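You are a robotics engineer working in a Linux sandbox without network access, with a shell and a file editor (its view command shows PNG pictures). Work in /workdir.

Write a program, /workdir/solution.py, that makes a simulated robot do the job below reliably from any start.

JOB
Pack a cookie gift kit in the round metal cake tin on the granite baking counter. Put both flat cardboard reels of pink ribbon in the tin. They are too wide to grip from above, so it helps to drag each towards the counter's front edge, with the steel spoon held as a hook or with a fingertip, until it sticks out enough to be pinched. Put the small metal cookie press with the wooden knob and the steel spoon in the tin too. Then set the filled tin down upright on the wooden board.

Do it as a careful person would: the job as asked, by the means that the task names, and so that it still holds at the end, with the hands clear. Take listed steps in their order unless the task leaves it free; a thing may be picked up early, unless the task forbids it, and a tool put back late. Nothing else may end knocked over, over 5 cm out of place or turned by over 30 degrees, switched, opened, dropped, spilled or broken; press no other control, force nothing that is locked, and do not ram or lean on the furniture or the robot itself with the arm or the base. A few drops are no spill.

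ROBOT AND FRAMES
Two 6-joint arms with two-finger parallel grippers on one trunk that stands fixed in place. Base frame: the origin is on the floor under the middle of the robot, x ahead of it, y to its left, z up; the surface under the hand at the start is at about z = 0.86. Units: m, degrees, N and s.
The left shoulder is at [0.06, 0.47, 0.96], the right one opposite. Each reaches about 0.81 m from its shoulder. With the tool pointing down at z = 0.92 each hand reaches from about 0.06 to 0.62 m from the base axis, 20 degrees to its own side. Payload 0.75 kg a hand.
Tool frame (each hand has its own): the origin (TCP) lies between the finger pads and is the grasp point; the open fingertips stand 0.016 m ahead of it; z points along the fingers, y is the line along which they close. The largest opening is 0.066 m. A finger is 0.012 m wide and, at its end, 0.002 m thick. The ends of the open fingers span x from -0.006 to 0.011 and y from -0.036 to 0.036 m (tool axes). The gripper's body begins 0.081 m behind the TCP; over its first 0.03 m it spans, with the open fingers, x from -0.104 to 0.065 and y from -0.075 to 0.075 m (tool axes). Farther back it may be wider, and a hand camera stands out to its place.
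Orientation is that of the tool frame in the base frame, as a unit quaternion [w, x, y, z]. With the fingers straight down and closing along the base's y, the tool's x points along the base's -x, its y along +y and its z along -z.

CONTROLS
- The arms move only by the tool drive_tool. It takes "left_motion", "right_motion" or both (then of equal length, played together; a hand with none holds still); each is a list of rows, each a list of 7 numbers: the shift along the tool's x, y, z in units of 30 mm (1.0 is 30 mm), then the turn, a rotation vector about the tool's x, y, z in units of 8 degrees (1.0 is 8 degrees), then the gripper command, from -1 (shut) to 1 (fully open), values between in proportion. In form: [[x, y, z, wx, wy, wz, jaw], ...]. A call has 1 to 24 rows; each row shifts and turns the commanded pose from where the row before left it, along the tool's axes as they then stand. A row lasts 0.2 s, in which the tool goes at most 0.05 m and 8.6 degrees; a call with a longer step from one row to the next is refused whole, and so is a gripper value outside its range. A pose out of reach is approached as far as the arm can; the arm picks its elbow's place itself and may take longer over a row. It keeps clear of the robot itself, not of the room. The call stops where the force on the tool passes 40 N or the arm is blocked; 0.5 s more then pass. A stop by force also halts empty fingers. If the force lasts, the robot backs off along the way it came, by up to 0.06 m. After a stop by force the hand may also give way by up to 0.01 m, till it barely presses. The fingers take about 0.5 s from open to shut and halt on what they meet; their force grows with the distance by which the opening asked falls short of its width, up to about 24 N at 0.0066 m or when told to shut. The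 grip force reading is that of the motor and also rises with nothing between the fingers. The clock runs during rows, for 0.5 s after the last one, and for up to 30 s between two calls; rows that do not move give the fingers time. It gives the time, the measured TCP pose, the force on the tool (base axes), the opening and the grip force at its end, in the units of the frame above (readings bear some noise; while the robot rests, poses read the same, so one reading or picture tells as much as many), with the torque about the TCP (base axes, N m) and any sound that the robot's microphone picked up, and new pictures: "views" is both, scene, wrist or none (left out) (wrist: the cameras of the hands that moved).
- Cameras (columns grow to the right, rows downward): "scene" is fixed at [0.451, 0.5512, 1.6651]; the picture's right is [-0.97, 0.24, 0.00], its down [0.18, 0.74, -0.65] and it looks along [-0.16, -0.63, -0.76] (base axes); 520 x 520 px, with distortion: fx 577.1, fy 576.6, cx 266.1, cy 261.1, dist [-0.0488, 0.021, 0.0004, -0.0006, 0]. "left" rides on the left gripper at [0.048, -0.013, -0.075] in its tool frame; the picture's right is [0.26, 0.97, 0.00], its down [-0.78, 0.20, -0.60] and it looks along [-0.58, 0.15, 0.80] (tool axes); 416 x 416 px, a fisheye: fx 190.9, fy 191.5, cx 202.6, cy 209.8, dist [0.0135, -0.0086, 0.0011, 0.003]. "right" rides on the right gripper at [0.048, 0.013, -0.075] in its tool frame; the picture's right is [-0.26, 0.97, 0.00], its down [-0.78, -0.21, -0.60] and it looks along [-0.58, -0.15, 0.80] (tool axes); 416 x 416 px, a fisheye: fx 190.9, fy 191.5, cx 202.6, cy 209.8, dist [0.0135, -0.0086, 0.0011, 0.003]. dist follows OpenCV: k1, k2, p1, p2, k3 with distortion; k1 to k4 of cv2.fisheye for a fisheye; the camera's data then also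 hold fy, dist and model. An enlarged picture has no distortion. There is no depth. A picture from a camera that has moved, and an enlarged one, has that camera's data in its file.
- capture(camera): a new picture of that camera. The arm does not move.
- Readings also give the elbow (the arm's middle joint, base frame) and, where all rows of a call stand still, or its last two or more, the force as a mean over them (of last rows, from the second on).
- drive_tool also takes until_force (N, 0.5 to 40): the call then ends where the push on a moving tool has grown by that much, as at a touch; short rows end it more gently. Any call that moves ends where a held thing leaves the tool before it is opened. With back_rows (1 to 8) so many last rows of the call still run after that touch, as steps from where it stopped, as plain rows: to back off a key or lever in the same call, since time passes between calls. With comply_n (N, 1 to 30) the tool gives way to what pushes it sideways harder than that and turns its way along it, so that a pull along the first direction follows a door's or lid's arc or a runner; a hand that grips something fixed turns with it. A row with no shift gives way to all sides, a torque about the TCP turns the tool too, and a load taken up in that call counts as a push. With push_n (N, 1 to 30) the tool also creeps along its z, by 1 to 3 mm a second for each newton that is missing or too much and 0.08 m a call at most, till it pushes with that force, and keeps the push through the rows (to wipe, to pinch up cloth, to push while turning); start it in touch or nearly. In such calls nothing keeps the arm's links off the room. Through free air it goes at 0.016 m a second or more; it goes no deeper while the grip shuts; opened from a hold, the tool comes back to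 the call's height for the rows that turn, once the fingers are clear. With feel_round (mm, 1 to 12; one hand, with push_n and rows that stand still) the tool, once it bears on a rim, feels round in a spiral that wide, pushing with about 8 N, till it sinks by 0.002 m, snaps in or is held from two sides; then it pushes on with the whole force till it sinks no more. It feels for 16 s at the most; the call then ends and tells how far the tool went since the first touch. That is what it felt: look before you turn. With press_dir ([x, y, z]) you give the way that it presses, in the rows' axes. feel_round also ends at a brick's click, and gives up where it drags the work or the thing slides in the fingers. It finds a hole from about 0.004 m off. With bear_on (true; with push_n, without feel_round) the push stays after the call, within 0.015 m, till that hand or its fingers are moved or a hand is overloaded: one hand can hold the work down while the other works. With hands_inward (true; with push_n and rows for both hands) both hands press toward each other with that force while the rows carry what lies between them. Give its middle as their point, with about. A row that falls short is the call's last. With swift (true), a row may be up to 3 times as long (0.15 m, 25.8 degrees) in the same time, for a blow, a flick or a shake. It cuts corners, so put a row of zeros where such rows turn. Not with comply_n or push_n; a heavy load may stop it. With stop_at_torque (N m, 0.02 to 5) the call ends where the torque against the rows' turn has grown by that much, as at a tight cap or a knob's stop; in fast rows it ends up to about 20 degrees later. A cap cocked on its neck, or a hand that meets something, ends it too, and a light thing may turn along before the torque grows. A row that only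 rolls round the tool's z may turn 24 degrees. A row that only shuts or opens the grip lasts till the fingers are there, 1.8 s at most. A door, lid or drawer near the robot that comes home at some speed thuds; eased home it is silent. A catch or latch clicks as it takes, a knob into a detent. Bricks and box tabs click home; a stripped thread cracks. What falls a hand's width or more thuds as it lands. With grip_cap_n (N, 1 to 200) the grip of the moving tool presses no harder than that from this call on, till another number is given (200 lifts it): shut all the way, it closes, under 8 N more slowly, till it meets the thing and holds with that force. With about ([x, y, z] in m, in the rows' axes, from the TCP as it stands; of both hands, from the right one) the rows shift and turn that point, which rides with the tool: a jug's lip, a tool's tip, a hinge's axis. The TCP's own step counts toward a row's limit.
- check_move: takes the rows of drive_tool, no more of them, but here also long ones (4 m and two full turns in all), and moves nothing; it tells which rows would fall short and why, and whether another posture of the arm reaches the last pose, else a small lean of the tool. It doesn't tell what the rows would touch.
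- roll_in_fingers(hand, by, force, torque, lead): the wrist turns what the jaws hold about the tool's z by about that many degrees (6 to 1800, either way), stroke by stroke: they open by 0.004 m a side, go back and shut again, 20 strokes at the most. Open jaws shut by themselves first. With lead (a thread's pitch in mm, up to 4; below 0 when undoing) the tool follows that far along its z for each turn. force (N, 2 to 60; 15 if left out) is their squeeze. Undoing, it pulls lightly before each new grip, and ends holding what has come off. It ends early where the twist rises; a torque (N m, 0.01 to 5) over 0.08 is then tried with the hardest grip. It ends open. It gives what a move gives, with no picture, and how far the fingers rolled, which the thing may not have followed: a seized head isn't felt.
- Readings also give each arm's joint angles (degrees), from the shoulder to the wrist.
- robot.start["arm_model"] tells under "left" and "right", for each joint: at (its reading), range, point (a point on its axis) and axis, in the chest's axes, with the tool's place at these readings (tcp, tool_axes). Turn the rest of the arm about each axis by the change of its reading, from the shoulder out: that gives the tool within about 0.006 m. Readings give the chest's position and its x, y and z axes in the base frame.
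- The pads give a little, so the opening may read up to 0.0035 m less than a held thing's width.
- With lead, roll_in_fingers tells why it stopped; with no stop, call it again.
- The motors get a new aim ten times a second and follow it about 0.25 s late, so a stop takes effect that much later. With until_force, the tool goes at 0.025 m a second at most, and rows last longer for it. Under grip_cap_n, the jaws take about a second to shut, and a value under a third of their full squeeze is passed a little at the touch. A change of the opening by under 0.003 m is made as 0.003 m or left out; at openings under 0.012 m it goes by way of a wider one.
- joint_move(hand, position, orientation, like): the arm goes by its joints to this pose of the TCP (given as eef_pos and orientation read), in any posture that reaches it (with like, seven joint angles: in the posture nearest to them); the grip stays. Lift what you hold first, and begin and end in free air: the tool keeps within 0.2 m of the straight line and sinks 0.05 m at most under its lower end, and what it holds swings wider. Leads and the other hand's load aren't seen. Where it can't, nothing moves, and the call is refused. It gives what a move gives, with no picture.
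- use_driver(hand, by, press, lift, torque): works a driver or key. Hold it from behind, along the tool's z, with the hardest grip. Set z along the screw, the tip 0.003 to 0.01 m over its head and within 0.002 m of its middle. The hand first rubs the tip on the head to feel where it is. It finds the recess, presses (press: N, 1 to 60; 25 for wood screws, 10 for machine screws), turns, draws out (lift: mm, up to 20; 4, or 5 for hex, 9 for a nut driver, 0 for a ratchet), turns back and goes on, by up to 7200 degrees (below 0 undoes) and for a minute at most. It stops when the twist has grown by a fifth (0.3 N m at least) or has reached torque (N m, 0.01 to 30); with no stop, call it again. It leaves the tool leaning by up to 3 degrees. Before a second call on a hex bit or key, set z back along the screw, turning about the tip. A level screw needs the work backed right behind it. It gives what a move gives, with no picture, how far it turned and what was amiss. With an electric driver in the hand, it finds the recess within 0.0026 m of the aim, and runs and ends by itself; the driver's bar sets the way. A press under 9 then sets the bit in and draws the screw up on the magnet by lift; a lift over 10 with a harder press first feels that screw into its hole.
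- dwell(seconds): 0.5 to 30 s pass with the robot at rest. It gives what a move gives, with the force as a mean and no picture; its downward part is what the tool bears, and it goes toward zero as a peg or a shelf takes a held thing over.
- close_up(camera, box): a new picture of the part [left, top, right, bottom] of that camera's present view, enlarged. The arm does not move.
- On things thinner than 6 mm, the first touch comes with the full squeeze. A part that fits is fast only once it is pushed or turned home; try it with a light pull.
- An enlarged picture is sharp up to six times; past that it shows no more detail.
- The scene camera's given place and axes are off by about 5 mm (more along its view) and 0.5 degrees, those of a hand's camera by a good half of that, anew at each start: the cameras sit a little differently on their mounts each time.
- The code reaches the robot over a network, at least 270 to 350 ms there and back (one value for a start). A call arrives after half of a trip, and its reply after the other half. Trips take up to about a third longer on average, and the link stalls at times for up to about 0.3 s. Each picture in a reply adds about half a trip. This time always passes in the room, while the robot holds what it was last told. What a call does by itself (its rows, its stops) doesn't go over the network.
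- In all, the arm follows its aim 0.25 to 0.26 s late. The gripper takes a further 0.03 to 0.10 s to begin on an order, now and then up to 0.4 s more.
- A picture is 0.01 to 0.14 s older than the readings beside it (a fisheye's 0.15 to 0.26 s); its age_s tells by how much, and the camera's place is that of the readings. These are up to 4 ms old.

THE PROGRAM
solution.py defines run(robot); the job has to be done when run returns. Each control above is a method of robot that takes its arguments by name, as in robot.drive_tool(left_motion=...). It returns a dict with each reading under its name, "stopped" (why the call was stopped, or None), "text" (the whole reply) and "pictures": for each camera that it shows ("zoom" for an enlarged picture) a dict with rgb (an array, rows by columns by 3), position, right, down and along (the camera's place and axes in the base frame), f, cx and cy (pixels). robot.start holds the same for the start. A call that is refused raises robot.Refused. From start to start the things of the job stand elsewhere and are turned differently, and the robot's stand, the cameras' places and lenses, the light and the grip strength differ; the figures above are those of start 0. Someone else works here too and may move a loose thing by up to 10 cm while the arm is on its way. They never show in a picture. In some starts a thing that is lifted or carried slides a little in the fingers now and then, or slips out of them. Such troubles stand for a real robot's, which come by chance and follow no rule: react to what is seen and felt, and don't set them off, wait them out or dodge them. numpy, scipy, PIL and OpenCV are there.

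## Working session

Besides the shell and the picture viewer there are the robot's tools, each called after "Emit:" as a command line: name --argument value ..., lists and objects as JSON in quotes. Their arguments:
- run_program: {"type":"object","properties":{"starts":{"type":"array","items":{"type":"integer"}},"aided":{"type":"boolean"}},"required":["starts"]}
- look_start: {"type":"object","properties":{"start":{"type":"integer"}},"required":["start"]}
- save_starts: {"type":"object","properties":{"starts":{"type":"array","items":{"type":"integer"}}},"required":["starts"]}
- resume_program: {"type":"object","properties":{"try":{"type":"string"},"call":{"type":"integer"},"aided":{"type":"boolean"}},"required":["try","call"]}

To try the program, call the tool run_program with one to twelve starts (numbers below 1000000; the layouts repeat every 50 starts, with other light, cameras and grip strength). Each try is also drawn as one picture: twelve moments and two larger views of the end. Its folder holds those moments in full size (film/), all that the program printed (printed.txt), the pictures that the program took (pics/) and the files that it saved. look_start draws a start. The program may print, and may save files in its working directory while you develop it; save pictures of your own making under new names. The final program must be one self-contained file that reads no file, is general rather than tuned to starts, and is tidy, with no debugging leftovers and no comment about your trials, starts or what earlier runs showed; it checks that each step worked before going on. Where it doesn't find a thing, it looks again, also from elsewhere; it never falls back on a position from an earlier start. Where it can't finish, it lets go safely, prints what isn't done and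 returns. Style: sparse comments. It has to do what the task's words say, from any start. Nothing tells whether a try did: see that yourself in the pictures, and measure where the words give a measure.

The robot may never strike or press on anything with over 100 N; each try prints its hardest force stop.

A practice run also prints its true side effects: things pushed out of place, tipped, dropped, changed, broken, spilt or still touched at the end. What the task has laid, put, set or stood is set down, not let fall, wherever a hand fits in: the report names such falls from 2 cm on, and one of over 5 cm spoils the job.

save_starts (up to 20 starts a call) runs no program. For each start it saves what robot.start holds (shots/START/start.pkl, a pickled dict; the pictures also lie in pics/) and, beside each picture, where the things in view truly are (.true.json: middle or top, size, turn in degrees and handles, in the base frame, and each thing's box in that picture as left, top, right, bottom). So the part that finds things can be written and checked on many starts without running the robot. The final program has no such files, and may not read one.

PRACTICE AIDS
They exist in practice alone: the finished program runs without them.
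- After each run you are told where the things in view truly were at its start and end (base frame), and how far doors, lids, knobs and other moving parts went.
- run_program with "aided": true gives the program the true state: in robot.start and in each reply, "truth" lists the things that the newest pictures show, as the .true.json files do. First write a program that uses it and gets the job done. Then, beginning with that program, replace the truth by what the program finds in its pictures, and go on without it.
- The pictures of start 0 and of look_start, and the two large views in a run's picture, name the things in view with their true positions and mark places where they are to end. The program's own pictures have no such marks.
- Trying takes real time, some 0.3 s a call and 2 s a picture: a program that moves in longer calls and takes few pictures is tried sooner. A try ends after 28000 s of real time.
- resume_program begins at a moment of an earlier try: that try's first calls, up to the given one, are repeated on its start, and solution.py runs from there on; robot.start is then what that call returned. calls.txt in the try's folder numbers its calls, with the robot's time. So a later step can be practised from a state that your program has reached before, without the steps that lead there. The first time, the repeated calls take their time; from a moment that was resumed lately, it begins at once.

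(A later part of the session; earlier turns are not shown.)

```bash
cd /workdir && cat src/30_job.py; cat dev/devtools.py
```

```text
# ---------------------------------------------------------------- what is where

def spoon_outline():
    """Points of the spoon's underside; its x axis runs from its middle to its bowl."""
    bowl = AROUND[::30] * [BOWL_L / 2, BOWL_W / 2, 0] + [(SPOON_L - BOWL_L) / 2, 0, -0.002]
    return np.vstack([bowl, np.linspace([-SPOON_L / 2, 0, 0], [SPOON_L / 2 - BOWL_L, 0, 0], 14)])


class Scene:
    """What the cameras have shown of the counter."""
    PARK = np.array([0.10, 0.27, 1.12])
    # Places to look from: x, y, z and lean. The left hand takes those with y > 0.
    ROUND = [(0.30, 0.15, 1.08, 0), (0.42, 0.06, 1.06, 18), (0.33, 0.07, 1.08, 0),
             (0.36, -0.30, 1.08, 0), (0.47, -0.18, 1.06, 12), (0.34, -0.08, 1.08, 0)]
    WIDER = [(0.27, 0.27, 1.03, 0), (0.40, 0.14, 1.02, 10), (0.52, 0.03, 1.02, 35), (0.27, 0.03, 1.01, 0),
             (0.42, -0.04, 1.02, 12), (0.55, -0.12, 1.04, 28), (0.45, -0.33, 1.04, 0), (0.28, -0.20, 1.01, 0)]

    def __init__(self, robot):
        self.robot = robot
        self.counter = Counter()
        self.hands = self.right, self.left = [Hand(robot, name, self.counter) for name in ("right", "left")]
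        self.edge = self.clutter = self.tin = self.board = self.press = self.spoon = self.view = None
        self.reels, self.leaps = [], []
        self.spoon_taken = False

    def things(self):
        return [thing for thing in (self.tin, self.board, self.press, self.spoon, *self.reels) if thing]

    def name_of(self, thing):
        return next((name for name in ("tin", "board", "press", "spoon") if getattr(self, name) is thing), "reel")

    def in_tin(self, xy):
        return self.tin is not None and apart(xy, self.tin.xy) < TIN_R

    def contents(self):
        return [thing for thing in (*self.reels, self.press, self.spoon) if thing and self.in_tin(thing.xy)]

    def on_board(self, xy, inset=0.0):
        if self.board is None:
            return False
        along, across = np.abs(at(xy - self.board.xy, 0) @ turn(UP, self.board.yaw))[:2]
        return bool(along < BOARD_L / 2 - inset and across < BOARD_W / 2 - inset)

    def ground(self, xy):
        return TOP + BOARD_H * self.on_board(xy)

    def level(self, xy):
        """The height of the counter, the board or the tin's floor at a place."""
        return self.ground(self.tin.xy) + TIN_FLOOR if self.in_tin(xy) else self.ground(xy)

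    def tin_foot(self):
        return at(self.tin.xy, self.ground(self.tin.xy))

    def support(self, xy):
        return self.level(xy) + REEL_H * any(apart(xy, reel.xy) < REEL_R for reel in self.reels)

    def shift_tin(self, xy, turned=0.0):
        for thing in self.contents():
            thing.xy = xy + turn(UP, turned)[:2, :2] @ (thing.xy - self.tin.xy)
            thing.yaw, thing.sure = thing.yaw + turned, 0
        self.tin.xy = np.array(xy)

    def prisms(self, *without):
        prisms = [prism(reel.xy, self.level(reel.xy) + REEL_H, REEL_R) for reel in self.reels if reel not in without]
        if self.tin and self.tin not in without:
            prisms.append(prism(self.tin.xy, self.ground(self.tin.xy) + TIN_H, TIN_R, hollow=True))
        if self.board and self.board not in without:
            prisms.append(prism(self.board.xy, TOP + BOARD_H, 0, (BOARD_L / 2, BOARD_W / 2), self.board.yaw))
        if self.press and self.press not in without:
            xy, base = self.press.xy, self.support(self.press.xy)
            prisms += [prism(xy, base + STAR_H, PRESS_R), prism(xy, base + PRESS_H, KNOB_R)]
        if self.spoon and self.spoon not in without:
            xy, yaw = self.spoon.xy, self.spoon.yaw
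            for s, radius in ((0.065, BOWL_W / 2), (0.02, 0.006), (-0.015, 0.006), (-0.05, 0.006), (-0.08, 0.006)):
                top = self.level(xy) + 0.008 + self.in_tin(xy) * (0.044 - 0.25 * s)
                prisms.append(prism(xy + s * heading(yaw)[:2], top, radius, (0.012, 0), yaw))
        return prisms

    def obstacles(self, *without, counter=True):
        prisms = self.prisms(*without) + [prism((-0.1, 0), 0.81, 0, (0.27, 0.62))]
        if counter:
            yaw = -np.degrees(np.arctan(self.edge[1]))
            prisms.append(prism(at((self.edge(0), 0), 0) + 0.5 * heading(yaw), TOP, 0, (0.5, 2), yaw))
        return Obstacles(prisms, self.clutter)

    def move(self, hand, p, R, *without):
        if self.clutter:
            hand.travel(self.obstacles(*without), p, R)
        else:
            hand.follow([(p, R)], 0.04)

    def park(self, hand):
        place = self.PARK * [1, hand.side, 1]
        if distance(hand.pose()[0], place) > 0.04:
            self.move(hand, place, DOWN)

    def go(self, hand, p, R, *without):
        self.park(self.left if hand is self.right else self.right)
        self.move(hand, p, R, *without)

    def map_counter(self):
        scene = View(self.robot.start["pictures"]["scene"])
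        self.counter.add(scene, 0.3)
        for hands in ((), self.hands):
            for hand in hands:
                self.park(hand)
            for y in (-0.22, 0.12):
                middle = np.array([0.41, y, TOP])
                half = min(0.27 * scene.f[0] / distance(middle, scene.p), scene.size / 2)
                u, v = np.clip(scene.pixels(middle), half, scene.size - half)
                box = [int(u - half), int(v - half), int(u + half), int(v + half)]
                self.counter.add(View(self.robot.close_up(camera="scene", box=box)["pictures"]["zoom"]))

    def look_from(self, stops):
        views = []
        for x, y, z, lean in stops:
            hand = self.left if y > 0 else self.right
            pose = np.array([x, y, z]), tool_frame(-25 * hand.side * (lean > 0), lean)
            if self.clutter and hand.gap(self.obstacles(), *pose) < 0.01:
                continue
            self.go(hand, *pose)
            view = hand.look()
            if not self.clutter:
                hand.open_views.append(view)
            if view.located:
                views.append(view)
                if not self.clutter:
                    self.counter.add(view)
        return views

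    def plausible(self, sightings):
        """Without the reflections in the tin's wall, and the faint look-alikes in the board's grain."""
        return [t for t in sightings if not 0.066 < apart(t.xy, self.tin.xy) < 0.108
                and (t.sure > 0.33 or self.in_tin(t.xy) or not self.on_board(t.xy, -0.025))]

    def take_stock(self, views):
        """Find everything anew. Only what was put in the tin, and the board under it, may stay hidden."""
        def sightings(least, find, *more):
            return sorted((t for view in views for t in find(view, *more) if t.sure > least), key=lambda t: -t.sure)

        def likeliest(found, packed, count, spacing):
            def rank(t):
                return (t.sure if t in found else 0) + 0.2 * any(apart(t.xy, other.xy) < 0.025 for other in packed)

            kept = []
            for thing in sorted(found + packed, key=rank, reverse=True):
                if all(apart(thing.xy, other.xy) > spacing for other in kept):
                    kept.append(thing)
            return kept[:count]

        board = next(iter(sightings(1.25, find_board)), None)
        self.board = board or self.board
        tin = next(iter(sightings(0.035, find_tin, self.ground)), None)
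        if tin is None:
            return False
        if self.tin:
            self.shift_tin(tin.xy)
        self.tin, packed = tin, self.contents()
        if board is None:
            shows = [board_shows(view, self.board, self.tin_foot()) for view in views] if self.board else [False]
            if True not in shows and False in shows:
                boards = sightings(0.2, find_board, self.tin_foot())
                self.board = next((b for b in boards if apart(b.xy, tin.xy) < BOARD_L or b.sure > 0.75), None)
        reels = self.plausible(sightings(0.1, find_reels, self.level))
        self.reels = likeliest(reels, [reel for reel in self.reels if reel in packed], 2, 0.04)
        presses = self.plausible(sightings(0.09, find_press, self.support))
        self.press = next(iter(likeliest(presses, [self.press] * (self.press in packed), 1, 0.04)), None)
        inside = sightings(0, find_spoon_in_tin, self.tin_foot()) if self.spoon_taken else []
        inside += [self.spoon] * (self.spoon in packed)
        outside = sightings(1.6 if inside else 1.35, find_spoon, self.edge, self.tin_foot(), self.press)
        self.spoon = next(iter([t for t in outside if t.sure > 1.5 or t.xy[0] < 0.55] + inside), None)
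        note("survey", self.edge.c, [(self.name_of(t), t.xy.round(4), round(t.sure, 2), round(t.yaw)) for t in self.things()])  #DEV
        return len(self.things()) == 6

    def survey(self):
        """Look over the whole counter with both hands, and from more places if anything is missing."""
        views = []
        for stops in (self.ROUND, self.WIDER):
            views += self.look_from(stops)
            self.edge = self.edge or find_edge(views)
            complete = self.edge and self.take_stock(views)
            if self.edge and self.tin and not self.clutter:
                self.clutter = Clutter(views, self.edge, Obstacles(self.prisms() + [prism(self.tin.xy, TOP, TIN_R)]))
                LOG.append(dict(tag="clutter", height=self.clutter.height))  #DEV
                for hand in self.hands:
                    hand.calibrate()
            if complete:
                return
        if not self.clutter:
            raise Trouble("the tin or the counter's edge is not to be seen")

    def observe(self, hand):
        """Look, and bring up to date what is in view. Returns the things that were seen."""
        view = self.view = hand.look()
        seen, packed = [], self.contents()

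        def update(things, sightings, clearly):
            pairs = itertools.product(filter(None, things), sightings)
            for thing, sighting in sorted(pairs, key=lambda pair: apart(pair[0].xy, pair[1].xy)):
                gone = apart(thing.xy, sighting.xy)
                leeway = 0.03 if thing in packed and (sighting.sure < 0.3 or hand.load is not None) else 0.125
                # Nothing is moved to the same place twice: that would be a look-alike.
                if sighting.sure < clearly or any(apart(sighting.xy, xy) < 0.015 for xy in self.leaps):
                    leeway = 0.012 if sighting.sure < clearly else 0.025
                if thing in seen or sighting not in sightings or gone > leeway:
                    continue
                if gone > 0.025:
                    self.leaps.append(sighting.xy)
                sightings.remove(sighting)
                seen.append(thing)
                if sighting.sure > 0.6 * thing.sure or (gone > 0.007 and sighting.sure > clearly):
                    if thing is self.tin and gone > 0.004:
                        self.shift_tin(sighting.xy)
                    thing.xy, thing.yaw, thing.sure = sighting.xy, sighting.yaw, sighting.sure
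                note("  seen", self.name_of(thing), sighting.xy.round(4), round(sighting.yaw), round(sighting.sure, 2), "gone", mm(gone))  #DEV

        update([self.board], [board for board in find_board(view) if board.sure > 1.25], 0)
        update([self.tin], find_tin(view, self.ground), 0.06)
        update(self.reels, self.plausible(find_reels(view, self.level)), 0.12)
        update([self.press], self.plausible(find_press(view, self.support)), 0.15)
        if self.spoon and not self.in_tin(self.spoon.xy):
            spoons = find_spoon(view, self.edge, self.tin_foot(), self.press)
            update([self.spoon], [spoon for spoon in spoons if spoon.sure > 1.3], 1.55)
        return seen

    def look_down_on(self, hand, thing, height):
        obstacles, now = self.obstacles(), hand.pose()[1]

        def pose(R):
            aside = height * (-UP - unit(R @ [-0.08, 0, 1])) * [1, 1, 0]
            return at(thing.xy, TOP + height) + aside - R @ hand.cam_p, R

        def cost(angles):
            R = tool_frame(*angles)
            return angles[1] + 0.1 * degrees_between(now, R) + 25 * (not hand.at_ease(*pose(R), 28))

        options = sorted(itertools.product(range(-60, 61, 30), range(0, 41, 10), (0, -90, 90)), key=cost)
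        poses = [pose(tool_frame(*angles)) for angles in options]
        view = choose(poses, lambda pose: hand.gap(obstacles, *pose, load=hand.load), 0.02, 0.005)
        if view is None:
            return []
        self.go(hand, *view)
        return self.observe(hand)

    def find_again(self, hand, thing):
        for height in (0.23, 0.30):
            seen = self.look_down_on(hand, thing, height)
            if thing in seen:
                return seen
        raise Trouble("the %s is not to be seen" % self.name_of(thing))

    def confirm(self, hand, thing, within=0.008):
        """Look from where the hand stands, and go on only if all lies where it was expected."""
        before, yaw = [(other, other.xy) for other in self.things()], thing.yaw
        here = hand.pose()
        seen = self.observe(hand)
        if thing is self.tin:
            seen += [thing for other, xy in before if other in seen and self.in_tin(xy) and apart(xy, other.xy) < 0.005]
        elsewhere = thing not in seen
        if elsewhere:
            self.find_again(hand, thing)
        for other, xy in before:
            if apart(xy, other.xy) > (within if other is thing else 0.025):
                raise Moved("the %s has moved" % self.name_of(other))
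        if thing is self.spoon and abs(wrap(thing.yaw - yaw)) > 8:
            raise Moved("the spoon has turned")
        if elsewhere:
            self.go(hand, *here)
            self.view = hand.look()

import pickle, copy
LOG = []
CLOCK = [0.0]
NOTES = open("notes.txt", "w")
def note(*a): print(*a, file=NOTES, flush=True)
def mm(v): return (np.asarray(v) * 1000).round(1)
def deg(R): return np.degrees(rotvec(R)).round(1)
def keep(tag, hand, view, **kw):
    d = dict(tag=tag, view=dict(view.__dict__), **kw)
    for k in ("rgb", "usable"): d["view"][k] = cv2.imencode(".png", d["view"][k])[1].tobytes()
    if hand is not None:
        d.update(hand=hand.name, q=hand.q, read=(hand.read_p, hand.read_R), pose=hand.pose(), width=hand.width, cam=(hand.cam_p, hand.cam_R))
    LOG.append(d)
def dump(): pickle.dump(LOG, open('log.pkl', 'wb'))
def T(o, name): return [np.array(t['centre']) for t in o['truth'] if t['name'] == name]
def scene_zoom(robot, X, half, tag='scene'):
    sc = View(robot.start['pictures']['scene'])
    u, v = sc.pixels(X); h = max(half / np.linalg.norm(X - sc.p) * sc.f[0], 30)
    u, v = np.clip([u, v], h, 520 - h)
    o = robot.close_up(camera='scene', box=[int(u - h), int(v - h), int(u + h), int(v + h)])
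    z = View(o['pictures']['zoom']); keep(tag, None, z, truth=o.get('truth')); return z, o
```

```bash
cd /workdir && sed -n 1,330p src/40_steps.py
```

```text
# ---------------------------------------------------------------- the job

def raised(pose, by):
    return pose[0] + by * UP, pose[1]


def backed(pose, by):
    return pose[0] - by * pose[1][:, 2], pose[1]


def tip_at(point, R):
    return point - R @ FINGERTIP, R


def upper_normal(R):
    return R[:, 1] * np.sign(R[2, 1])


def facing(hand, xy, spread, step=15):
    """Headings round the one in which the arm reaches out to a place, the most natural first."""
    ahead = 0.7 * bearing(xy - hand.chain.shoulder[:2])
    return [ahead + d for d in sorted(range(-spread, spread + 1, step), key=abs)]


class Job(Scene):
    OVERHANG = 0.024
    HELD = np.array([0.004, 0.0, 0.037])
    SAG = 7

    def close_on(self, hand, pose, opening, before):
        hand.set_jaws(opening)
        hand.reach(*before)
        hand.follow([pose], 0.008)
        hand.set_jaws(0)

    def take(self, hand, pose, points, *moving):
        """Count the points as the hand's load; if the step fails, it goes back to this pose."""
        def put_back():
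            self.move(hand, *raised(pose, 0.03), *moving)
            hand.follow([pose], 0.006)

        hand.load, hand.put_back = (points - pose[0]) @ pose[1], put_back

    def let_go(self, hand, pose, opening, rise=0.075):
        hand.load = None
        hand.set_jaws(opening, 3)
        hand.follow([raised(pose, rise)], 0.012)
        hand.set_jaws(MAX_OPEN)

    def withdraw(self, hand):
        """Set down whatever is still held, and get the hand clear."""
        put_back, hand.put_back = hand.put_back, None
        if hand.load is not None and hand.width > 0.0003:
            if put_back:
                put_back()
            else:
                p, R = hand.pose()
                with contextlib.suppress(Trouble):
                    hand.follow([(p + (TOP - (p + hand.load @ R.T)[:, 2].min()) * UP, R)], 0.006, until_force=12)
        hand.load, pose = None, hand.pose()
        if pose[0][2] < TOP + 0.11:
            hand.set_jaws(hand.width + 0.018, 2)
            pose = backed(pose, 0.035 * (pose[1][2, 2] > -0.6))
            ways = [hand.aside(pose, TOP + 0.11 - pose[0][2], back) for back in (0, 0.015, 0.03, 0.06)]
            hand.follow([pose, next((way for way in ways if hand.at_ease(*way)), ways[-1])], 0.012)
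        hand.set_jaws(MAX_OPEN)

    def check_hold(self, hand, name, least, most):
        if not least < hand.width < most or hand.squeeze < 10:
            raise Trouble("the %s is not in the fingers" % name)

    def over_tin(self, hand, plan):
        """Bring the load to the first pose of a plan that is made for the tin as it stands then."""
        for _ in range(4):
            poses = plan()
            if poses is None:
                raise Trouble("no room in the tin")
            xy = self.tin.xy
            self.go(hand, *poses[0])
            try:
                self.confirm(hand, self.tin)
                return [(p + at(self.tin.xy - xy, 0), R) for p, R in poses]
            except Moved:
                self.find_again(hand, self.tin)
        raise Trouble("the tin keeps moving")

    def floor_spots(self, radius):
        """Places on the tin's floor, and the room round a disc of this radius at each."""
        rings = [r * AROUND[::n, :2] for r, n in ((0, 360), (0.015, 40), (0.028, 15), (0.036, 12), (0.044, 10))]
        spots = self.tin.xy + np.vstack(rings)
        points = np.c_[spots, np.full(len(spots), self.level(self.tin.xy) + 0.005)]
        return spots, Obstacles(self.prisms(self.board, self.spoon)).gaps(points) - radius

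    def counter_spots(self, radius, *without):
        """Places on the counter, and the room round a disc of this radius at each."""
        points = Grid(0.3, 0.56, -0.34, 0.12, 0.01).points(TOP + 0.005).reshape(-1, 3)
        gaps = self.obstacles(*without, counter=False).gaps(points)
        return points[:, :2], np.minimum(gaps, points[:, 0] - self.edge(points[:, 1])) - radius

    # ---- reels

    def overhang(self, xy):
        return self.edge(xy[1]) + REEL_R - xy[0]

    def pinch_pose(self, xy, R):
        """The pose that has the lower finger just under an overhanging reel and clear of the counter."""
        rim = at(xy, TOP) - REEL_R * unit(at(R[:, 2], 0))
        depth = min((self.edge(rim[1]) - rim[0] - 0.005) / R[0, 2], 0.024)
        return rim + R @ ([0, 0, depth] - FINGERTIP) + 0.024 * upper_normal(R), R

    def pinch_room(self, reel, xy, R):
        pose = self.pinch_pose(xy, R)
        if not self.right.at_ease(*pose):
            return -1
        return self.right.room(self.obstacles(reel, counter=False), (pose, backed(pose, 0.04)), 0.064)

    def pinch_frame(self, reel, xy, lean=66):
        frames = [tool_frame(yaw, lean, -90) for yaw in (0, -10, 10, -20, 20, -30)]
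        return choose(frames, lambda R: self.pinch_room(reel, xy, R), 0.012, 0.002)

    def slide_gap(self, obstacles, path):
        """How close a reel comes to other things along a path, not counting how close it lies at the start."""
        points = np.vstack([np.linspace(a, b, 12) for a, b in zip(path, path[1:])])
        gaps = obstacles.gaps(np.c_[points, np.full(len(points), self.level(path[0]) + 0.004)]) - REEL_R
        gone = np.linalg.norm(points - path[0], axis=1)
        return float((gaps + np.maximum(0.008 - gaps[0] - 0.2 * gone, 0)).min())

    def way_to_edge(self, reel):
        """The cost and path of the best slide that leaves the reel where it can be pinched."""
        obstacles, best = self.obstacles(reel, counter=False), (np.inf, None)
        for y in reel.xy[1] + np.arange(-0.2, 0.201, 0.02):
            goal = np.array([self.edge(y) + REEL_R - self.OVERHANG, y])
            R = self.pinch_frame(reel, goal)
            if R is None:
                continue
            awkward = 12 * max(0.012 - self.pinch_room(reel, goal, R), 0) + 0.1 * abs(R[1, 2])
            corners = [[]] + [[np.array([max(reel.xy[0] + dx, self.edge(y) + 0.03), y])] for dx in (0, -0.03, 0.03)]
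            for corner in corners:
                path = [reel.xy, *corner, goal]
                cost = np.linalg.norm(np.diff(path, axis=0), axis=1).sum() + 0.02 * len(corner) + awkward
                cost += 25 * max(0.01 - self.slide_gap(obstacles, path), 0)
                best = min(best, (cost, path), key=lambda b: b[0])
        return best

    def fingertip_frame(self, reel, path):
        hand, obstacles, top = self.right, self.obstacles(reel), self.level(reel.xy) + REEL_H

        def room(R):
            ends = [tip_at(at(xy, top), R) for xy in path]
            over = [raised(ends[0], 0.06), raised(ends[-1], 0.06)]
            return hand.room(obstacles, ends + over, 0) if all(hand.at_ease(*pose) for pose in over) else -1

        frames = [tool_frame(yaw, lean, roll) for lean in (0, 12, 24, 35) for roll in (0, -90)
                  for yaw in ((0, 30, -30, 60) if lean == 0 else facing(hand, reel.xy, 40, 20))]
        return choose(frames, room, 0.01, 0.003)

    def slide(self, reel, path):
        """Drag a reel along a path with the tip of the shut fingers pressed on it."""
        hand, top = self.right, self.level(reel.xy) + REEL_H
        behind = np.array([0.0 if self.in_tin(reel.xy) else 0.01, 0])
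        R = self.fingertip_frame(reel, [xy + behind for xy in path])
        if R is None:
            raise Trouble("no room for a fingertip on the reel")

        def tip(xy, height):
            return tip_at(at(xy + behind, top + height), R)

        self.go(hand, *tip(reel.xy, 0.06))
        self.confirm(hand, reel)
        hand.set_jaws(0)
        hand.reach(*tip(reel.xy, 0.009))
        hand.follow([tip(reel.xy, -0.004)], 0.006)
        hand.follow([tip(xy, -0.004) for xy in (reel.xy, *path[1:])], 0.008)
        here = hand.pose()
        reel.xy, reel.sure = (here[0] + here[1] @ FINGERTIP)[:2] - behind, 0
        hand.follow([raised(here, 0.012), raised(here, 0.06)], 0.012)
        hand.set_jaws(MAX_OPEN)
        if reel not in self.observe(hand):
            self.find_again(hand, reel)

    def pinch(self, reel):
        hand = self.right
        R = self.pinch_frame(reel, reel.xy)
        self.go(hand, *raised(backed(self.pinch_pose(reel.xy, R), 0.05), 0.045))
        self.confirm(hand, reel, 0.005)
        pose = self.pinch_pose(reel.xy, R)
        self.close_on(hand, pose, 0.064, backed(pose, 0.03))
        self.check_hold(hand, "reel", 0.015, 0.04)
        self.reels.remove(reel)
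        hand.load, hand.put_back = cylinder_points(self.HELD, [0, 1, 0], REEL_R, REEL_H), self.lay_aside
        hand.follow([raised(pose, 0.05)], 0.01)

    def held_reel(self, view):
        hand = self.right
        self.check_hold(hand, "reel", 0.015, 0.03)
        middle = find_held_reel(view, hand)
        note("held", None if middle is None else mm(middle))  #DEV
        if middle is None:
            raise Trouble("the reel is not in the fingers")
        hand.load = cylinder_points(middle, [0, 1, 0], REEL_R, REEL_H)
        return middle

    def lay_poses(self, held, xy, yaw, lean):
        """Over the rim; the held reel touching the floor; the lower finger having let it down; up again."""
        R0, R1, ahead = tool_frame(yaw, 30, -90), tool_frame(yaw, lean, -90), heading(yaw)
        foot = at(xy, self.level(xy)) + REEL_R * ahead
        touch = foot - R0 @ (held + [0, 0, REEL_R]) + REEL_H / 2 * upper_normal(R0), R0
        clear = tip_at(foot - 0.076 * ahead + 0.018 * UP + MAX_OPEN / 2 * upper_normal(R1), R1)
        return [raised(touch, 0.08), touch, clear, raised(clear, 0.07)]

    def plan_lay(self, held, spots, rooms):
        hand, obstacles = self.right, self.obstacles(counter=False)
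        load = cylinder_points(held, [0, 1, 0], REEL_R, REEL_H)

        def room(option):
            poses = self.lay_poses(held, spots[option[0]], *option[1:])
            gap = min(rooms[option[0]], hand.room(obstacles, poses[2:], MAX_OPEN))
            return gap if gap < -0.008 else min(gap, hand.room(obstacles, poses[:2], MAX_OPEN, load))

        options = [(i, yaw, lean) for i in np.argsort(-rooms)[:20] for yaw in facing(hand, spots[i], 75) for lean in (30, 20, 10)]
        best = choose(options, room, 0.012, -0.008)
        note("lay", best, best and mm(room(best)))  #DEV
        return best and self.lay_poses(held, spots[best[0]], *best[1:])

    def let_down(self, touch, clear, away):
        """Stand the held reel on its far edge, and let it down along the lower finger."""
        hand = self.right
        hand.reach(*raised(touch, 0.07))
        hand.reach(*raised(touch, 0.012), 0.012)
        hand.follow([touch], 0.006)
        self.check_hold(hand, "reel", 0.015, 0.035)
        hand.load = None
        hand.set_jaws(MAX_OPEN, 6)
        hand.follow([clear], 0.004)
        hand.follow([away], 0.015)

    def lay_aside(self):
        poses = self.plan_lay(self.HELD, *self.counter_spots(REEL_R))
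        if poses is None:
            raise Trouble("no room on the counter")
        self.move(self.right, *poses[0])
        self.let_down(*poses[1:])

    def lay_in_tin(self):
        hand = self.right
        held = self.held_reel(hand.look())
        _, touch, clear, away = self.over_tin(hand, lambda: self.plan_lay(held, *self.floor_spots(REEL_R)))
        slid = touch[1] @ (self.held_reel(self.view) - held)
        self.let_down((touch[0] - slid, touch[1]), clear, away)
        reel = Thing(touch[0] + touch[1] @ (held + [0, 0, REEL_R]) - REEL_R * unit(at(touch[1][:, 2], 0)), 0)
        self.reels.append(reel)
        self.find_again(hand, reel)

    def make_room(self, radius):
        """Slide the reels in the tin to its wall, side by side, till a disc of this radius fits on the floor."""
        packed = [reel for reel in self.reels if self.in_tin(reel.xy)]
        across = heading(bearing(self.tin.xy - self.right.chain.shoulder[:2]) + 90)[:2]
        for reel in 2 * sorted(packed, key=lambda reel: apart(reel.xy, self.tin.xy)):
            if self.floor_spots(radius)[1].max() > 0.007:
                return
            obstacles = self.obstacles(reel, self.board, counter=False)

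            def cost(path):
                beside = [abs(apart(path[1], other.xy) - 2 * REEL_R - 0.002) for other in packed if other is not reel]
                place = min(beside, default=-abs((path[1] - self.tin.xy) @ across))
                return place + 0.2 * apart(*path) + 10 * max(-0.002 - self.slide_gap(obstacles, path), 0)

            paths = sorted(([reel.xy, self.tin.xy + (TIN_INSIDE - REEL_R) * way] for way in AROUND[::4, :2]), key=cost)
            path = next((path for path in paths[:15] if self.fingertip_frame(reel, path) is not None), None)
            if path and apart(*path) > 0.005:
                self.slide(reel, path)

    def pack_reel(self):
        ways = [(self.way_to_edge(reel), reel) for reel in self.reels if not self.in_tin(reel.xy)]
        (cost, path), reel = min(ways, key=lambda way: way[0][0])
        note("slide", round(cost, 3), path and np.round(path, 4).tolist(), mm(self.overhang(reel.xy)))  #DEV
        if self.overhang(reel.xy) < 0.018 or self.pinch_frame(reel, reel.xy) is None:
            if path is None:
                raise Trouble("no way to the edge for a reel")
            return self.slide(reel, path)
        self.make_room(REEL_R)
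        if self.plan_lay(self.HELD, *self.floor_spots(REEL_R)) is None:
            if not self.bring_tin_near():
                raise Trouble("no room in the tin")
        else:
            self.pinch(reel)
            self.lay_in_tin()

    # ---- cookie press

    def knob_pose(self, xy, R):
        return tip_at(at(xy, self.support(xy) + 0.027) + 0.009 * R[:, 2], R)

    def plan_press_down(self, hand, lean, stacked):
        """Poses over and on the roomiest place of the tin's floor or, if allowed, on a reel."""
        obstacles = self.obstacles(self.press, self.board, counter=False)
        spots, rooms = self.floor_spots(PRESS_R)
        places = [(spots[i], rooms[i]) for i in np.argsort(-rooms)[:8]]
        if stacked:
            places += [(0.8 * reel.xy + 0.2 * self.tin.xy, 0.003) for reel in self.reels if self.in_tin(reel.xy)]

        def room(option):
            (xy, spare), yaw = option
            pose = self.knob_pose(xy, tool_frame(yaw, lean))
            return min(spare + 0.002, hand.room(obstacles, (pose, raised(pose, 0.078)), 0.04))

        best = choose(itertools.product(places, facing(hand, self.tin.xy, 135)), room, min(rooms.max(), 0.008) + 0.001 + stacked, 0.004)
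        note("press down", hand.name, lean, mm(rooms.max()), best, best and mm(room(best)))  #DEV
        if best:
            pose = self.knob_pose(best[0][0], tool_frame(best[1], lean))
            return [raised(pose, 0.078), pose]

    def plan_press(self, stacked):
        obstacles = self.obstacles(self.press)
        options = [(20, lean) for lean in (0, 10, 18)] + [(10, lean) for lean in (0, 10, 18, 26, 34)]
        for (spare, lean), hand in itertools.product(options, self.hands):
            def room(R):
                pose = self.knob_pose(self.press.xy, R)
                poses = pose, backed(pose, 0.06), raised(pose, 0.03)
                return hand.room(obstacles, poses, 0.044) if hand.at_ease(*poses[2], spare) else -1

            R = choose([tool_frame(yaw, lean) for yaw in facing(hand, self.press.xy, 90)], room, 0.012, 0.006)
            if R is not None and self.plan_press_down(hand, lean, stacked):
                return hand, lean, R

    def pack_press(self):
        self.make_room(PRESS_R)
        press, plan = self.press, self.plan_press(self.floor_spots(PRESS_R)[1].max() < 0.003)
```

```bash
cd /workdir && sed -n 331,640p src/40_steps.py
```

```text
        if plan is None and self.bring_tin_near():
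            return
        plan = plan or self.plan_press(True)
        if plan is None:
            raise Trouble("the press is out of reach")
        hand, lean, R = plan
        note("press", hand.name, lean)  #DEV
        self.go(hand, *backed(self.knob_pose(press.xy, R), 0.06))
        self.confirm(hand, press)
        pose = self.knob_pose(press.xy, R)
        self.close_on(hand, pose, 0.044, backed(pose, 0.03))
        self.check_hold(hand, "press", 0.01, 0.027)
        self.take(hand, pose, cylinder_points(at(press.xy, self.support(press.xy) + STAR_H / 2), UP, PRESS_R, STAR_H))
        self.press = None
        hand.follow([raised(pose, 0.03)], 0.01)
        hand.look()  #DEV
        over, down = self.over_tin(hand, lambda: self.plan_press_down(hand, lean, False) or self.plan_press_down(hand, lean, True))
        self.check_hold(hand, "press", 0.01, 0.027)
        hand.reach(*raised(down, 0.068))
        hand.reach(*raised(down, 0.028), 0.012)
        hand.follow([raised(down, -0.001)], 0.006)
        self.let_go(hand, down, 0.04)
        self.press = Thing(down[0] + down[1] @ (FINGERTIP - 0.009 * UP), 0)
        self.find_again(hand, self.press)

    # ---- spoon

    def spoon_pose(self, grip, middle, frame):
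        """The tool's pose for a grip (place along the handle, lean, roll) on a spoon whose x axis runs to its bowl."""
        along, lean, roll = grip
        return tip_at(middle + frame @ [along, 0, -0.003], frame @ tool_frame(0, lean, roll))

    def spoon_rests(self):
        """Ways for the spoon to lie, with its handle on the rim and its bowl on the floor or a reel."""
        wall = Obstacles([prism(self.tin.xy, 2, TIN_R, hollow=True)])
        rests, outline, floor = [], spoon_outline(), self.level(self.tin.xy)
        for yaw, aside, inside in itertools.product(range(0, 360, 10), (0, -0.015, 0.015, -0.03, 0.03), (0.16, 0.148)):
            rim = at(self.tin.xy, floor + TIN_H - TIN_FLOOR + 0.002)
            rim += turn(UP, yaw) @ [-np.sqrt(TIN_R ** 2 - aside ** 2), aside, 0]
            bowl = rim + (inside - BOWL_L / 2) * heading(yaw)
            under = [reel for reel in self.reels if apart(reel.xy, bowl) < 0.018]
            drop = rim[2] - 0.003 - floor - REEL_H * len(under)
            frame = turn(UP, yaw) @ turn([0, 1, 0], np.degrees(np.arcsin(drop / inside)))
            middle = rim + frame[:, 0] * (inside - SPOON_L / 2)
            points = middle + outline @ frame.T
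            things = Obstacles(self.prisms(self.tin, self.board, self.spoon, *under) + [prism(self.tin.xy, 0)])
            rests.append((min(things.gaps(points).min(), wall.gaps(points[:12]).min()), middle, frame))
        return sorted(rests, key=lambda rest: -min(rest[0], 0.008) - 0.002 * rest[2][1, 0])

    def plan_spoon_down(self, hand, grip, rests, spare):
        obstacles = self.obstacles(self.spoon, self.board, counter=False)

        def room(rest):
            pose = self.spoon_pose(grip, *rest[1:])
            poses = pose, raised(pose, 0.075)
            return min(rest[0] + 0.003, hand.room(obstacles, poses, 0.022)) if hand.at_ease(*poses[1], spare) else -1

        best = choose(rests[:70], room, 0.008, 0.002)
        if best:
            note("spoon down", hand.name, grip, mm(best[0]), mm(room(best)), best[2][:, 0].round(2))  #DEV
            pose = self.spoon_pose(grip, *best[1:])
            return [raised(pose, 0.075), pose, best[1:]]

    def spoon_pick(self, grip):
        spoon = self.spoon
        return self.spoon_pose(grip, at(spoon.xy, self.ground(spoon.xy) + 0.003), turn(UP, spoon.yaw))

    def plan_spoon(self, leans, spare):
        rests, under = self.spoon_rests(), [self.board] * self.on_board(self.spoon.xy)
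        obstacles = self.obstacles(self.spoon, *under, counter=False)
        for lean, hand, along, roll in itertools.product(leans, self.hands[::-1], (0, -0.02, 0.018), (0, 180)):
            grip = along, lean, roll
            pose = self.spoon_pick(grip)
            if not hand.at_ease(*raised(pose, 0.025), spare):
                continue
            if hand.room(obstacles, (pose, backed(pose, 0.08)), 0.026) > 0.005 and self.plan_spoon_down(hand, grip, rests, spare):
                return hand, grip, spare

    def pack_spoon(self):
        leans = 0, 12, -12, 22, -22, 32, -32
        spoon, plan = self.spoon, self.plan_spoon(leans[:5], 22)
        if plan is None and self.bring_tin_near():
            return
        plan = plan or self.plan_spoon(leans, 15) or self.plan_spoon(leans, 9)
        if plan is None:
            raise Trouble("the spoon is out of reach")
        hand, grip, spare = plan
        note("spoon", hand.name, grip, spare)  #DEV
        self.go(hand, *backed(self.spoon_pick(grip), 0.08))
        self.confirm(hand, spoon, 0.012)
        pose = self.spoon_pick(grip)
        hand.set_jaws(0.026)
        hand.reach(*backed(pose, 0.017))
        hand.touch_down(*pose)
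        hand.set_jaws(0)
        self.take(hand, pose, at(spoon.xy, self.ground(spoon.xy) + 0.003) + spoon_outline() @ turn(UP, spoon.yaw).T)
        self.check_hold(hand, "spoon", 0.002, 0.014)
        self.spoon, self.spoon_taken = None, True
        hand.follow([raised(pose, 0.025)], 0.008)
        hand.look()  #DEV
        _, down, rest = self.over_tin(hand, lambda: self.plan_spoon_down(hand, grip, self.spoon_rests(), spare)
                                      or self.plan_spoon_down(hand, grip, self.spoon_rests(), 5))
        hand.reach(*raised(down, 0.065))
        hand.reach(*raised(down, 0.012), 0.012)
        hand.follow([raised(down, 0.001)], 0.006)
        self.check_hold(hand, "spoon", 0.002, 0.014)
        self.let_go(hand, down, 0.022)
        self.spoon = Thing(rest[0], 0, bearing(rest[1][:, 0]))
        for height in (0.25, 0.31):
            self.look_down_on(hand, self.spoon, height)
            seen = find_spoon_in_tin(self.view, self.tin_foot())
            if seen:
                self.spoon = seen[0]
                return
        raise Trouble("the spoon does not show in the tin")

    # ---- tin

    def wall_pose(self, grip, xy, turned=0.0, tilt=0.0):
        """The tool's pose for a grip (bearing on the rim, way along it, lean) on the tin's wall."""
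        side, way, lean = grip
        outward = heading(side + turned)
        point = at(xy, self.ground(xy) + TIN_H - RIM_OVER_TIP) + (TIN_R - 0.003) * outward
        return tip_at(point, turn(np.cross(UP, outward), tilt) @ tool_frame(side + turned + way, lean))

    def carry_poses(self, grip, goal, turned):
        """The tin sags in the fingers, so the hand tilts it up by as much."""
        height = max(self.ground(self.tin.xy), self.ground(goal)) + 0.024
        return [raised(self.wall_pose(grip, xy, angle, self.SAG), height - self.ground(xy))
                for xy, angle in ((self.tin.xy, 0), (goal, turned))]

    def plan_carry(self, hand, goals):
        """A grip on the tin's wall, a goal and a turn of the tin on the way there."""
        near, far = self.obstacles(self.tin), self.obstacles(self.tin, self.board, *self.contents(), counter=False)
        toward = bearing(hand.chain.shoulder[:2] - self.tin.xy)
        sticks_out = np.zeros((0, 3))
        if self.spoon in self.contents():
            sticks_out = at(self.spoon.xy, self.level(self.tin.xy) + 0.07) - SPOON_L / 2 * heading([self.spoon.yaw])
        grips = []
        for lean, off, way in itertools.product((0, 15, -15, 25), sorted(range(-90, 91, 15), key=abs), (90, -90)):
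            grip = toward + off, way, lean
            pose = self.wall_pose(grip, self.tin.xy)
            if hand.at_ease(*raised(pose, 0.04)) and hand.room(near, (pose, raised(pose, 0.06)), 0.024) > 0.002:
                grips.append((grip, (sticks_out - pose[0]) @ pose[1]))

        def room(option):
            (grip, load), goal, turned = option
            pose, way = self.wall_pose(grip, goal, turned), self.carry_poses(grip, goal, turned)
            gap = min(hand.room(far, (pose, *way), 0.024, load), hand.gap(far, *raised(pose, 0.06), 0.024))
            return gap if gap < 0.006 or hand.route_gap(far, way, -0.5) > -0.5 else -1

        for goal in goals:
            plan = choose(itertools.product(grips[:24], [goal], (0, 30, -30, 60, -60, 90, -90)), room, 0.025, 0.008)
            if plan:
                return plan[0][0], goal, plan[2]

    def carry_tin(self, hand, grip, goal, turned):
        note("carry", hand.name, grip, goal, turned)  #DEV
        tin, planned = self.tin, self.tin.xy
        self.find_again(hand, tin)
        if apart(planned, tin.xy) > 0.012:
            raise Moved("the tin has moved")
        self.go(hand, *raised(self.wall_pose(grip, tin.xy), 0.06))
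        self.confirm_wall(hand)
        pose = self.wall_pose(grip, tin.xy)
        self.close_on(hand, pose, 0.024, raised(pose, 0.045))
        self.check_hold(hand, "tin", 0.0003, 0.008)
        up = self.carry_poses(grip, goal, turned)[0]
        hand.load = (cylinder_points(self.tin_foot() + TIN_H / 2 * UP, UP, TIN_R, TIN_H) - pose[0]) @ pose[1]
        hand.put_back = lambda: hand.follow([up, pose], 0.008)
        hand.reach(*up, 0.008, 0.004, 2)
        view, (p, R) = hand.look(), hand.pose()
        grip = grip[0], grip[1] - find_swing(view, p + R @ FINGERTIP, heading(grip[0])), grip[2]
        over, down = self.carry_poses(grip, goal, turned)[1], self.wall_pose(grip, goal, turned)
        hand.reach(*over, 0.015)
        self.check_hold(hand, "tin", 0.0003, 0.008)
        foot = at(goal, self.ground(goal) + (over[0] - down[0])[2])
        if self.on_board(goal) and board_shows(hand.look(), self.board, foot) is False:
            raise Trouble("the board has moved")
        hand.trim[:] = 0
        hand.follow([raised(down, -0.001)], 0.005)
        self.let_go(hand, down, 0.024, 0.06)
        self.shift_tin(goal, turned)
        tin.sure = 0
        self.find_again(hand, tin)

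    def confirm_wall(self, hand):
        xy = self.tin.xy
        self.observe(hand)
        if apart(xy, self.tin.xy) > 0.008:
            raise Moved("the tin has moved")

    def bring_tin_near(self):
        """Move the tin along the counter to where both hands reach it better. Returns whether there was such a place."""
        obstacles = self.obstacles(self.tin, *self.contents(), counter=False)
        spots, rooms = self.counter_spots(TIN_R, self.tin, *self.contents())

        def stretch(xy):
            return max(apart(xy, hand.chain.shoulder) for hand in self.hands) + 0.1 * apart(xy, self.tin.xy)

        def clear(xy):
            gaps = obstacles.gaps(np.linspace(at(self.tin.xy, TOP + 0.02), at(xy, TOP + 0.02), 12)) - TIN_R
            return gaps.min() > min(gaps[0] - 0.002, 0.01)

        goals = [xy for xy in sorted(spots[rooms > 0.02], key=stretch) if stretch(xy) < stretch(self.tin.xy) - 0.015 and clear(xy)]
        for hand in self.hands:
            plan = self.plan_carry(hand, goals[:12])
            if plan:
                self.carry_tin(hand, *plan)
                return True
        return False

    def board_axis(self):
        return heading(self.board.yaw)[:2] * np.sign(heading(self.board.yaw)[0])

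    def see_board(self, hand):
        """Find the board again or, where the tin covers it, look at its near end."""
        if not self.on_board(self.tin.xy, -TIN_R):
            self.find_again(hand, self.board)
            return
        self.look_down_on(hand, Thing(self.board.xy - 0.13 * self.board_axis()), 0.23)
        if board_shows(self.view, self.board, self.tin_foot()) is False:
            raise Trouble("the board does not show under the tin")

    def set_tin_on_board(self):
        self.see_board(self.left)
        along = self.board_axis()
        spots = [self.board.xy + a * along + b * along[::-1] * [-1, 1]
                 for b in (0, -0.01, 0.01) for a in (-0.016, -0.024)]
        rim = TIN_R * AROUND[::10] + [0, 0, TOP + TIN_H]
        goals = sorted(spots, key=lambda xy: -min(self.clutter.gaps(rim + at(xy, 0)).min(), 0.015))
        note("goals", np.round(goals[:3], 3).tolist(), [mm(self.clutter.gaps(rim + at(xy, 0)).min()) for xy in goals])  #DEV
        for hand in self.hands[::-1]:
            plan = self.plan_carry(hand, goals[:3])
            if plan:
                self.carry_tin(hand, *plan)
                self.see_board(hand)
                return
        if not self.bring_tin_near():
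            raise Trouble("the tin cannot be carried to the board")

    # ---- the whole

    def open_steps(self):
        """What is left to do, in order: its name, and the step unless the thing for it is missing."""
        steps = []
        loose = [reel for reel in self.reels if not self.in_tin(reel.xy)]
        if loose or len(self.reels) < 2:
            steps.append(("both reels in the tin", loose and self.pack_reel))
        for name, thing, step in (("press", self.press, self.pack_press), ("spoon", self.spoon, self.pack_spoon)):
            if thing not in self.contents():
                steps.append(("the %s in the tin" % name, thing and step))
        if not (self.tin and self.on_board(self.tin.xy, 0.045)):
            steps.append(("the tin on the board", self.tin and self.board and self.set_tin_on_board))
        return steps

    def get_clear(self):
        for hand in self.hands:
            for _ in range(3):
                try:
                    self.withdraw(hand)
                    break
                except Trouble as trouble:
                    print(trouble)

    def work(self):
        self.map_counter()
        failures, known, name = collections.Counter(), False, "a look round"
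        for _ in range(50):
            try:
                if not known:
                    name = "a look round"
                    self.survey()
                    known = True
                name, step = next((s for s in self.open_steps() if s[1] and failures[s[0]] < 5), (None, None))
                if step is None:
                    break
                note("=====", name)  #DEV
                step()
            except Moved as news:
                print(news)
                note("MOVED", news)  #DEV
            except (Trouble, self.robot.Refused) as trouble:
                print(trouble)
                note("TROUBLE", trouble)  #DEV
                failures[name] += 1
                known = False
                self.get_clear()
                if failures["a look round"] > 2:
                    break
                if sum(failures.values()) > 6: break  #DEV


def run(robot):
    job = Job(robot)
    try:
        job.work()
    finally:
        job.get_clear()
        for hand in job.hands:
            try:
                job.park(hand)
            except Trouble as trouble:
                print(trouble)
        left = [name for name, _ in job.open_steps()]
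        print("Not done: " + "; ".join(left) if left else "Done.")
        dump()  #DEV
```

```bash
cd /workdir && cat dev/ed.py dev/n.sh && grep -n -E "spoon|MOVED|TROUBLE|board shows" runs/017_start26/notes.txt | cut -c1-200 | head -80
```

```text
def sub(p,a,b,n=1):
    p='/workdir/src/'+p; s=open(p).read(); assert a in s,(p,a); open(p,'w').write(s.replace(a,b) if n==0 else s.replace(a,b,n))
def cut(p,a,b,new):
    p='/workdir/src/'+p; s=open(p).read(); i=s.index(a); j=s.index(b,i) if b else len(s); open(p,'w').write(s[:i]+new+s[j:])
H,V,F,RM,A,HD,S,J='00_head.py 10_view.py 15_find.py 17_room.py 20_arm.py 25_hand.py 30_job.py 40_steps.py'.split()
#!/bin/sh
# usage: n.sh RUN [from] [to] : notes without routine moves
grep -n "" /workdir/runs/$1/notes.txt | sed -n "${2:-1},${3:-9999}p" | grep -v " move \| jaws " | sed 's/np.float64//g; s/np.int64//g; s/array//g; s/ hidden.*//; s/  */ /g' | cut -c1-${W:-210}
19:survey [-0.006  0.279] [('tin', array([ 0.5386, -0.0821]), 0.15, 0), ('board', array([0.506, 0.205]), 1.5, 0), ('press', array([0.4808, 0.0472]), np.float64(0.15), 0), ('spoon', array([0.3216, 0.12
91:  seen spoon [0.3226 0.1256] -108 1.54 gone 1.0
244:===== the spoon in the tin
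245:spoon down left (0.018, -22, 180) 13.1 13.5 [-0.33  0.92 -0.21]
246:spoon left (0.018, -22, 180) 22
250:  seen spoon [0.3156 0.1081] -112 1.59 gone 18.8
251:MOVED the spoon has moved
252:===== the spoon in the tin
253:spoon down left (0.018, -22, 180) 16.0 13.5 [-0.17  0.96 -0.21]
254:spoon left (0.018, -22, 180) 22
259:  seen spoon [0.3226 0.1277] -106 1.93 gone 20.8
260:MOVED the spoon has moved
261:===== the spoon in the tin
262:spoon down left (0.018, -22, 180) 13.1 13.5 [-0.33  0.92 -0.21]
263:spoon left (0.018, -22, 180) 22
268:  seen spoon [0.3262 0.1444] -107 1.8 gone 17.0
269:MOVED the spoon has moved
270:===== the spoon in the tin
271:spoon down left (0.018, -22, 180) 13.1 13.5 [-0.33  0.92 -0.21]
272:spoon left (0.018, -22, 180) 22
275:  seen spoon [0.3216 0.1239] -106 1.76 gone 21.0
276:MOVED the spoon has moved
277:===== the spoon in the tin
278:spoon down left (0.018, -22, 180) 16.0 13.5 [-0.17  0.96 -0.21]
279:spoon left (0.018, -22, 180) 22
282:  seen spoon [0.3156 0.1081] -111 1.57 gone 16.9
283:MOVED the spoon has moved
284:===== the spoon in the tin
285:spoon down left (0.018, -22, 180) 16.0 13.5 [-0.17  0.96 -0.21]
286:spoon left (0.018, -22, 180) 22
289:  seen spoon [0.318  0.1134] -110 1.47 gone 5.9
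297:spoon down left (0.018, -22, 180) 13.1 13.5 [-0.33  0.92 -0.21]
317:  spoon in tin 0.58 112
349:  board shows 57 0 0 634
363:  board shows 63 0 158 1642
364:TROUBLE the board does not show under the tin
380:  board shows 57 0 0 831
381:  board shows 0 0 18 942
382:  board shows 44 0 68 1126
383:  board shows 0 0 6 12
384:  board shows 0 0 8 245
385:  board shows 17 0 0 729
386:  spoon in tin 0.83 200
387:  spoon in tin 0.82 206
388:  spoon in tin 0.8 204
389:survey [-0.006  0.279] [('tin', array([0.4813, 0.1914]), 0.12, 0), ('board', array([0.508, 0.207]), 1.52, 0), ('press', array([0.4375, 0.2214]), 0, 0), ('spoon', array([0.5016, 0.2179]), 0.83, 200
```

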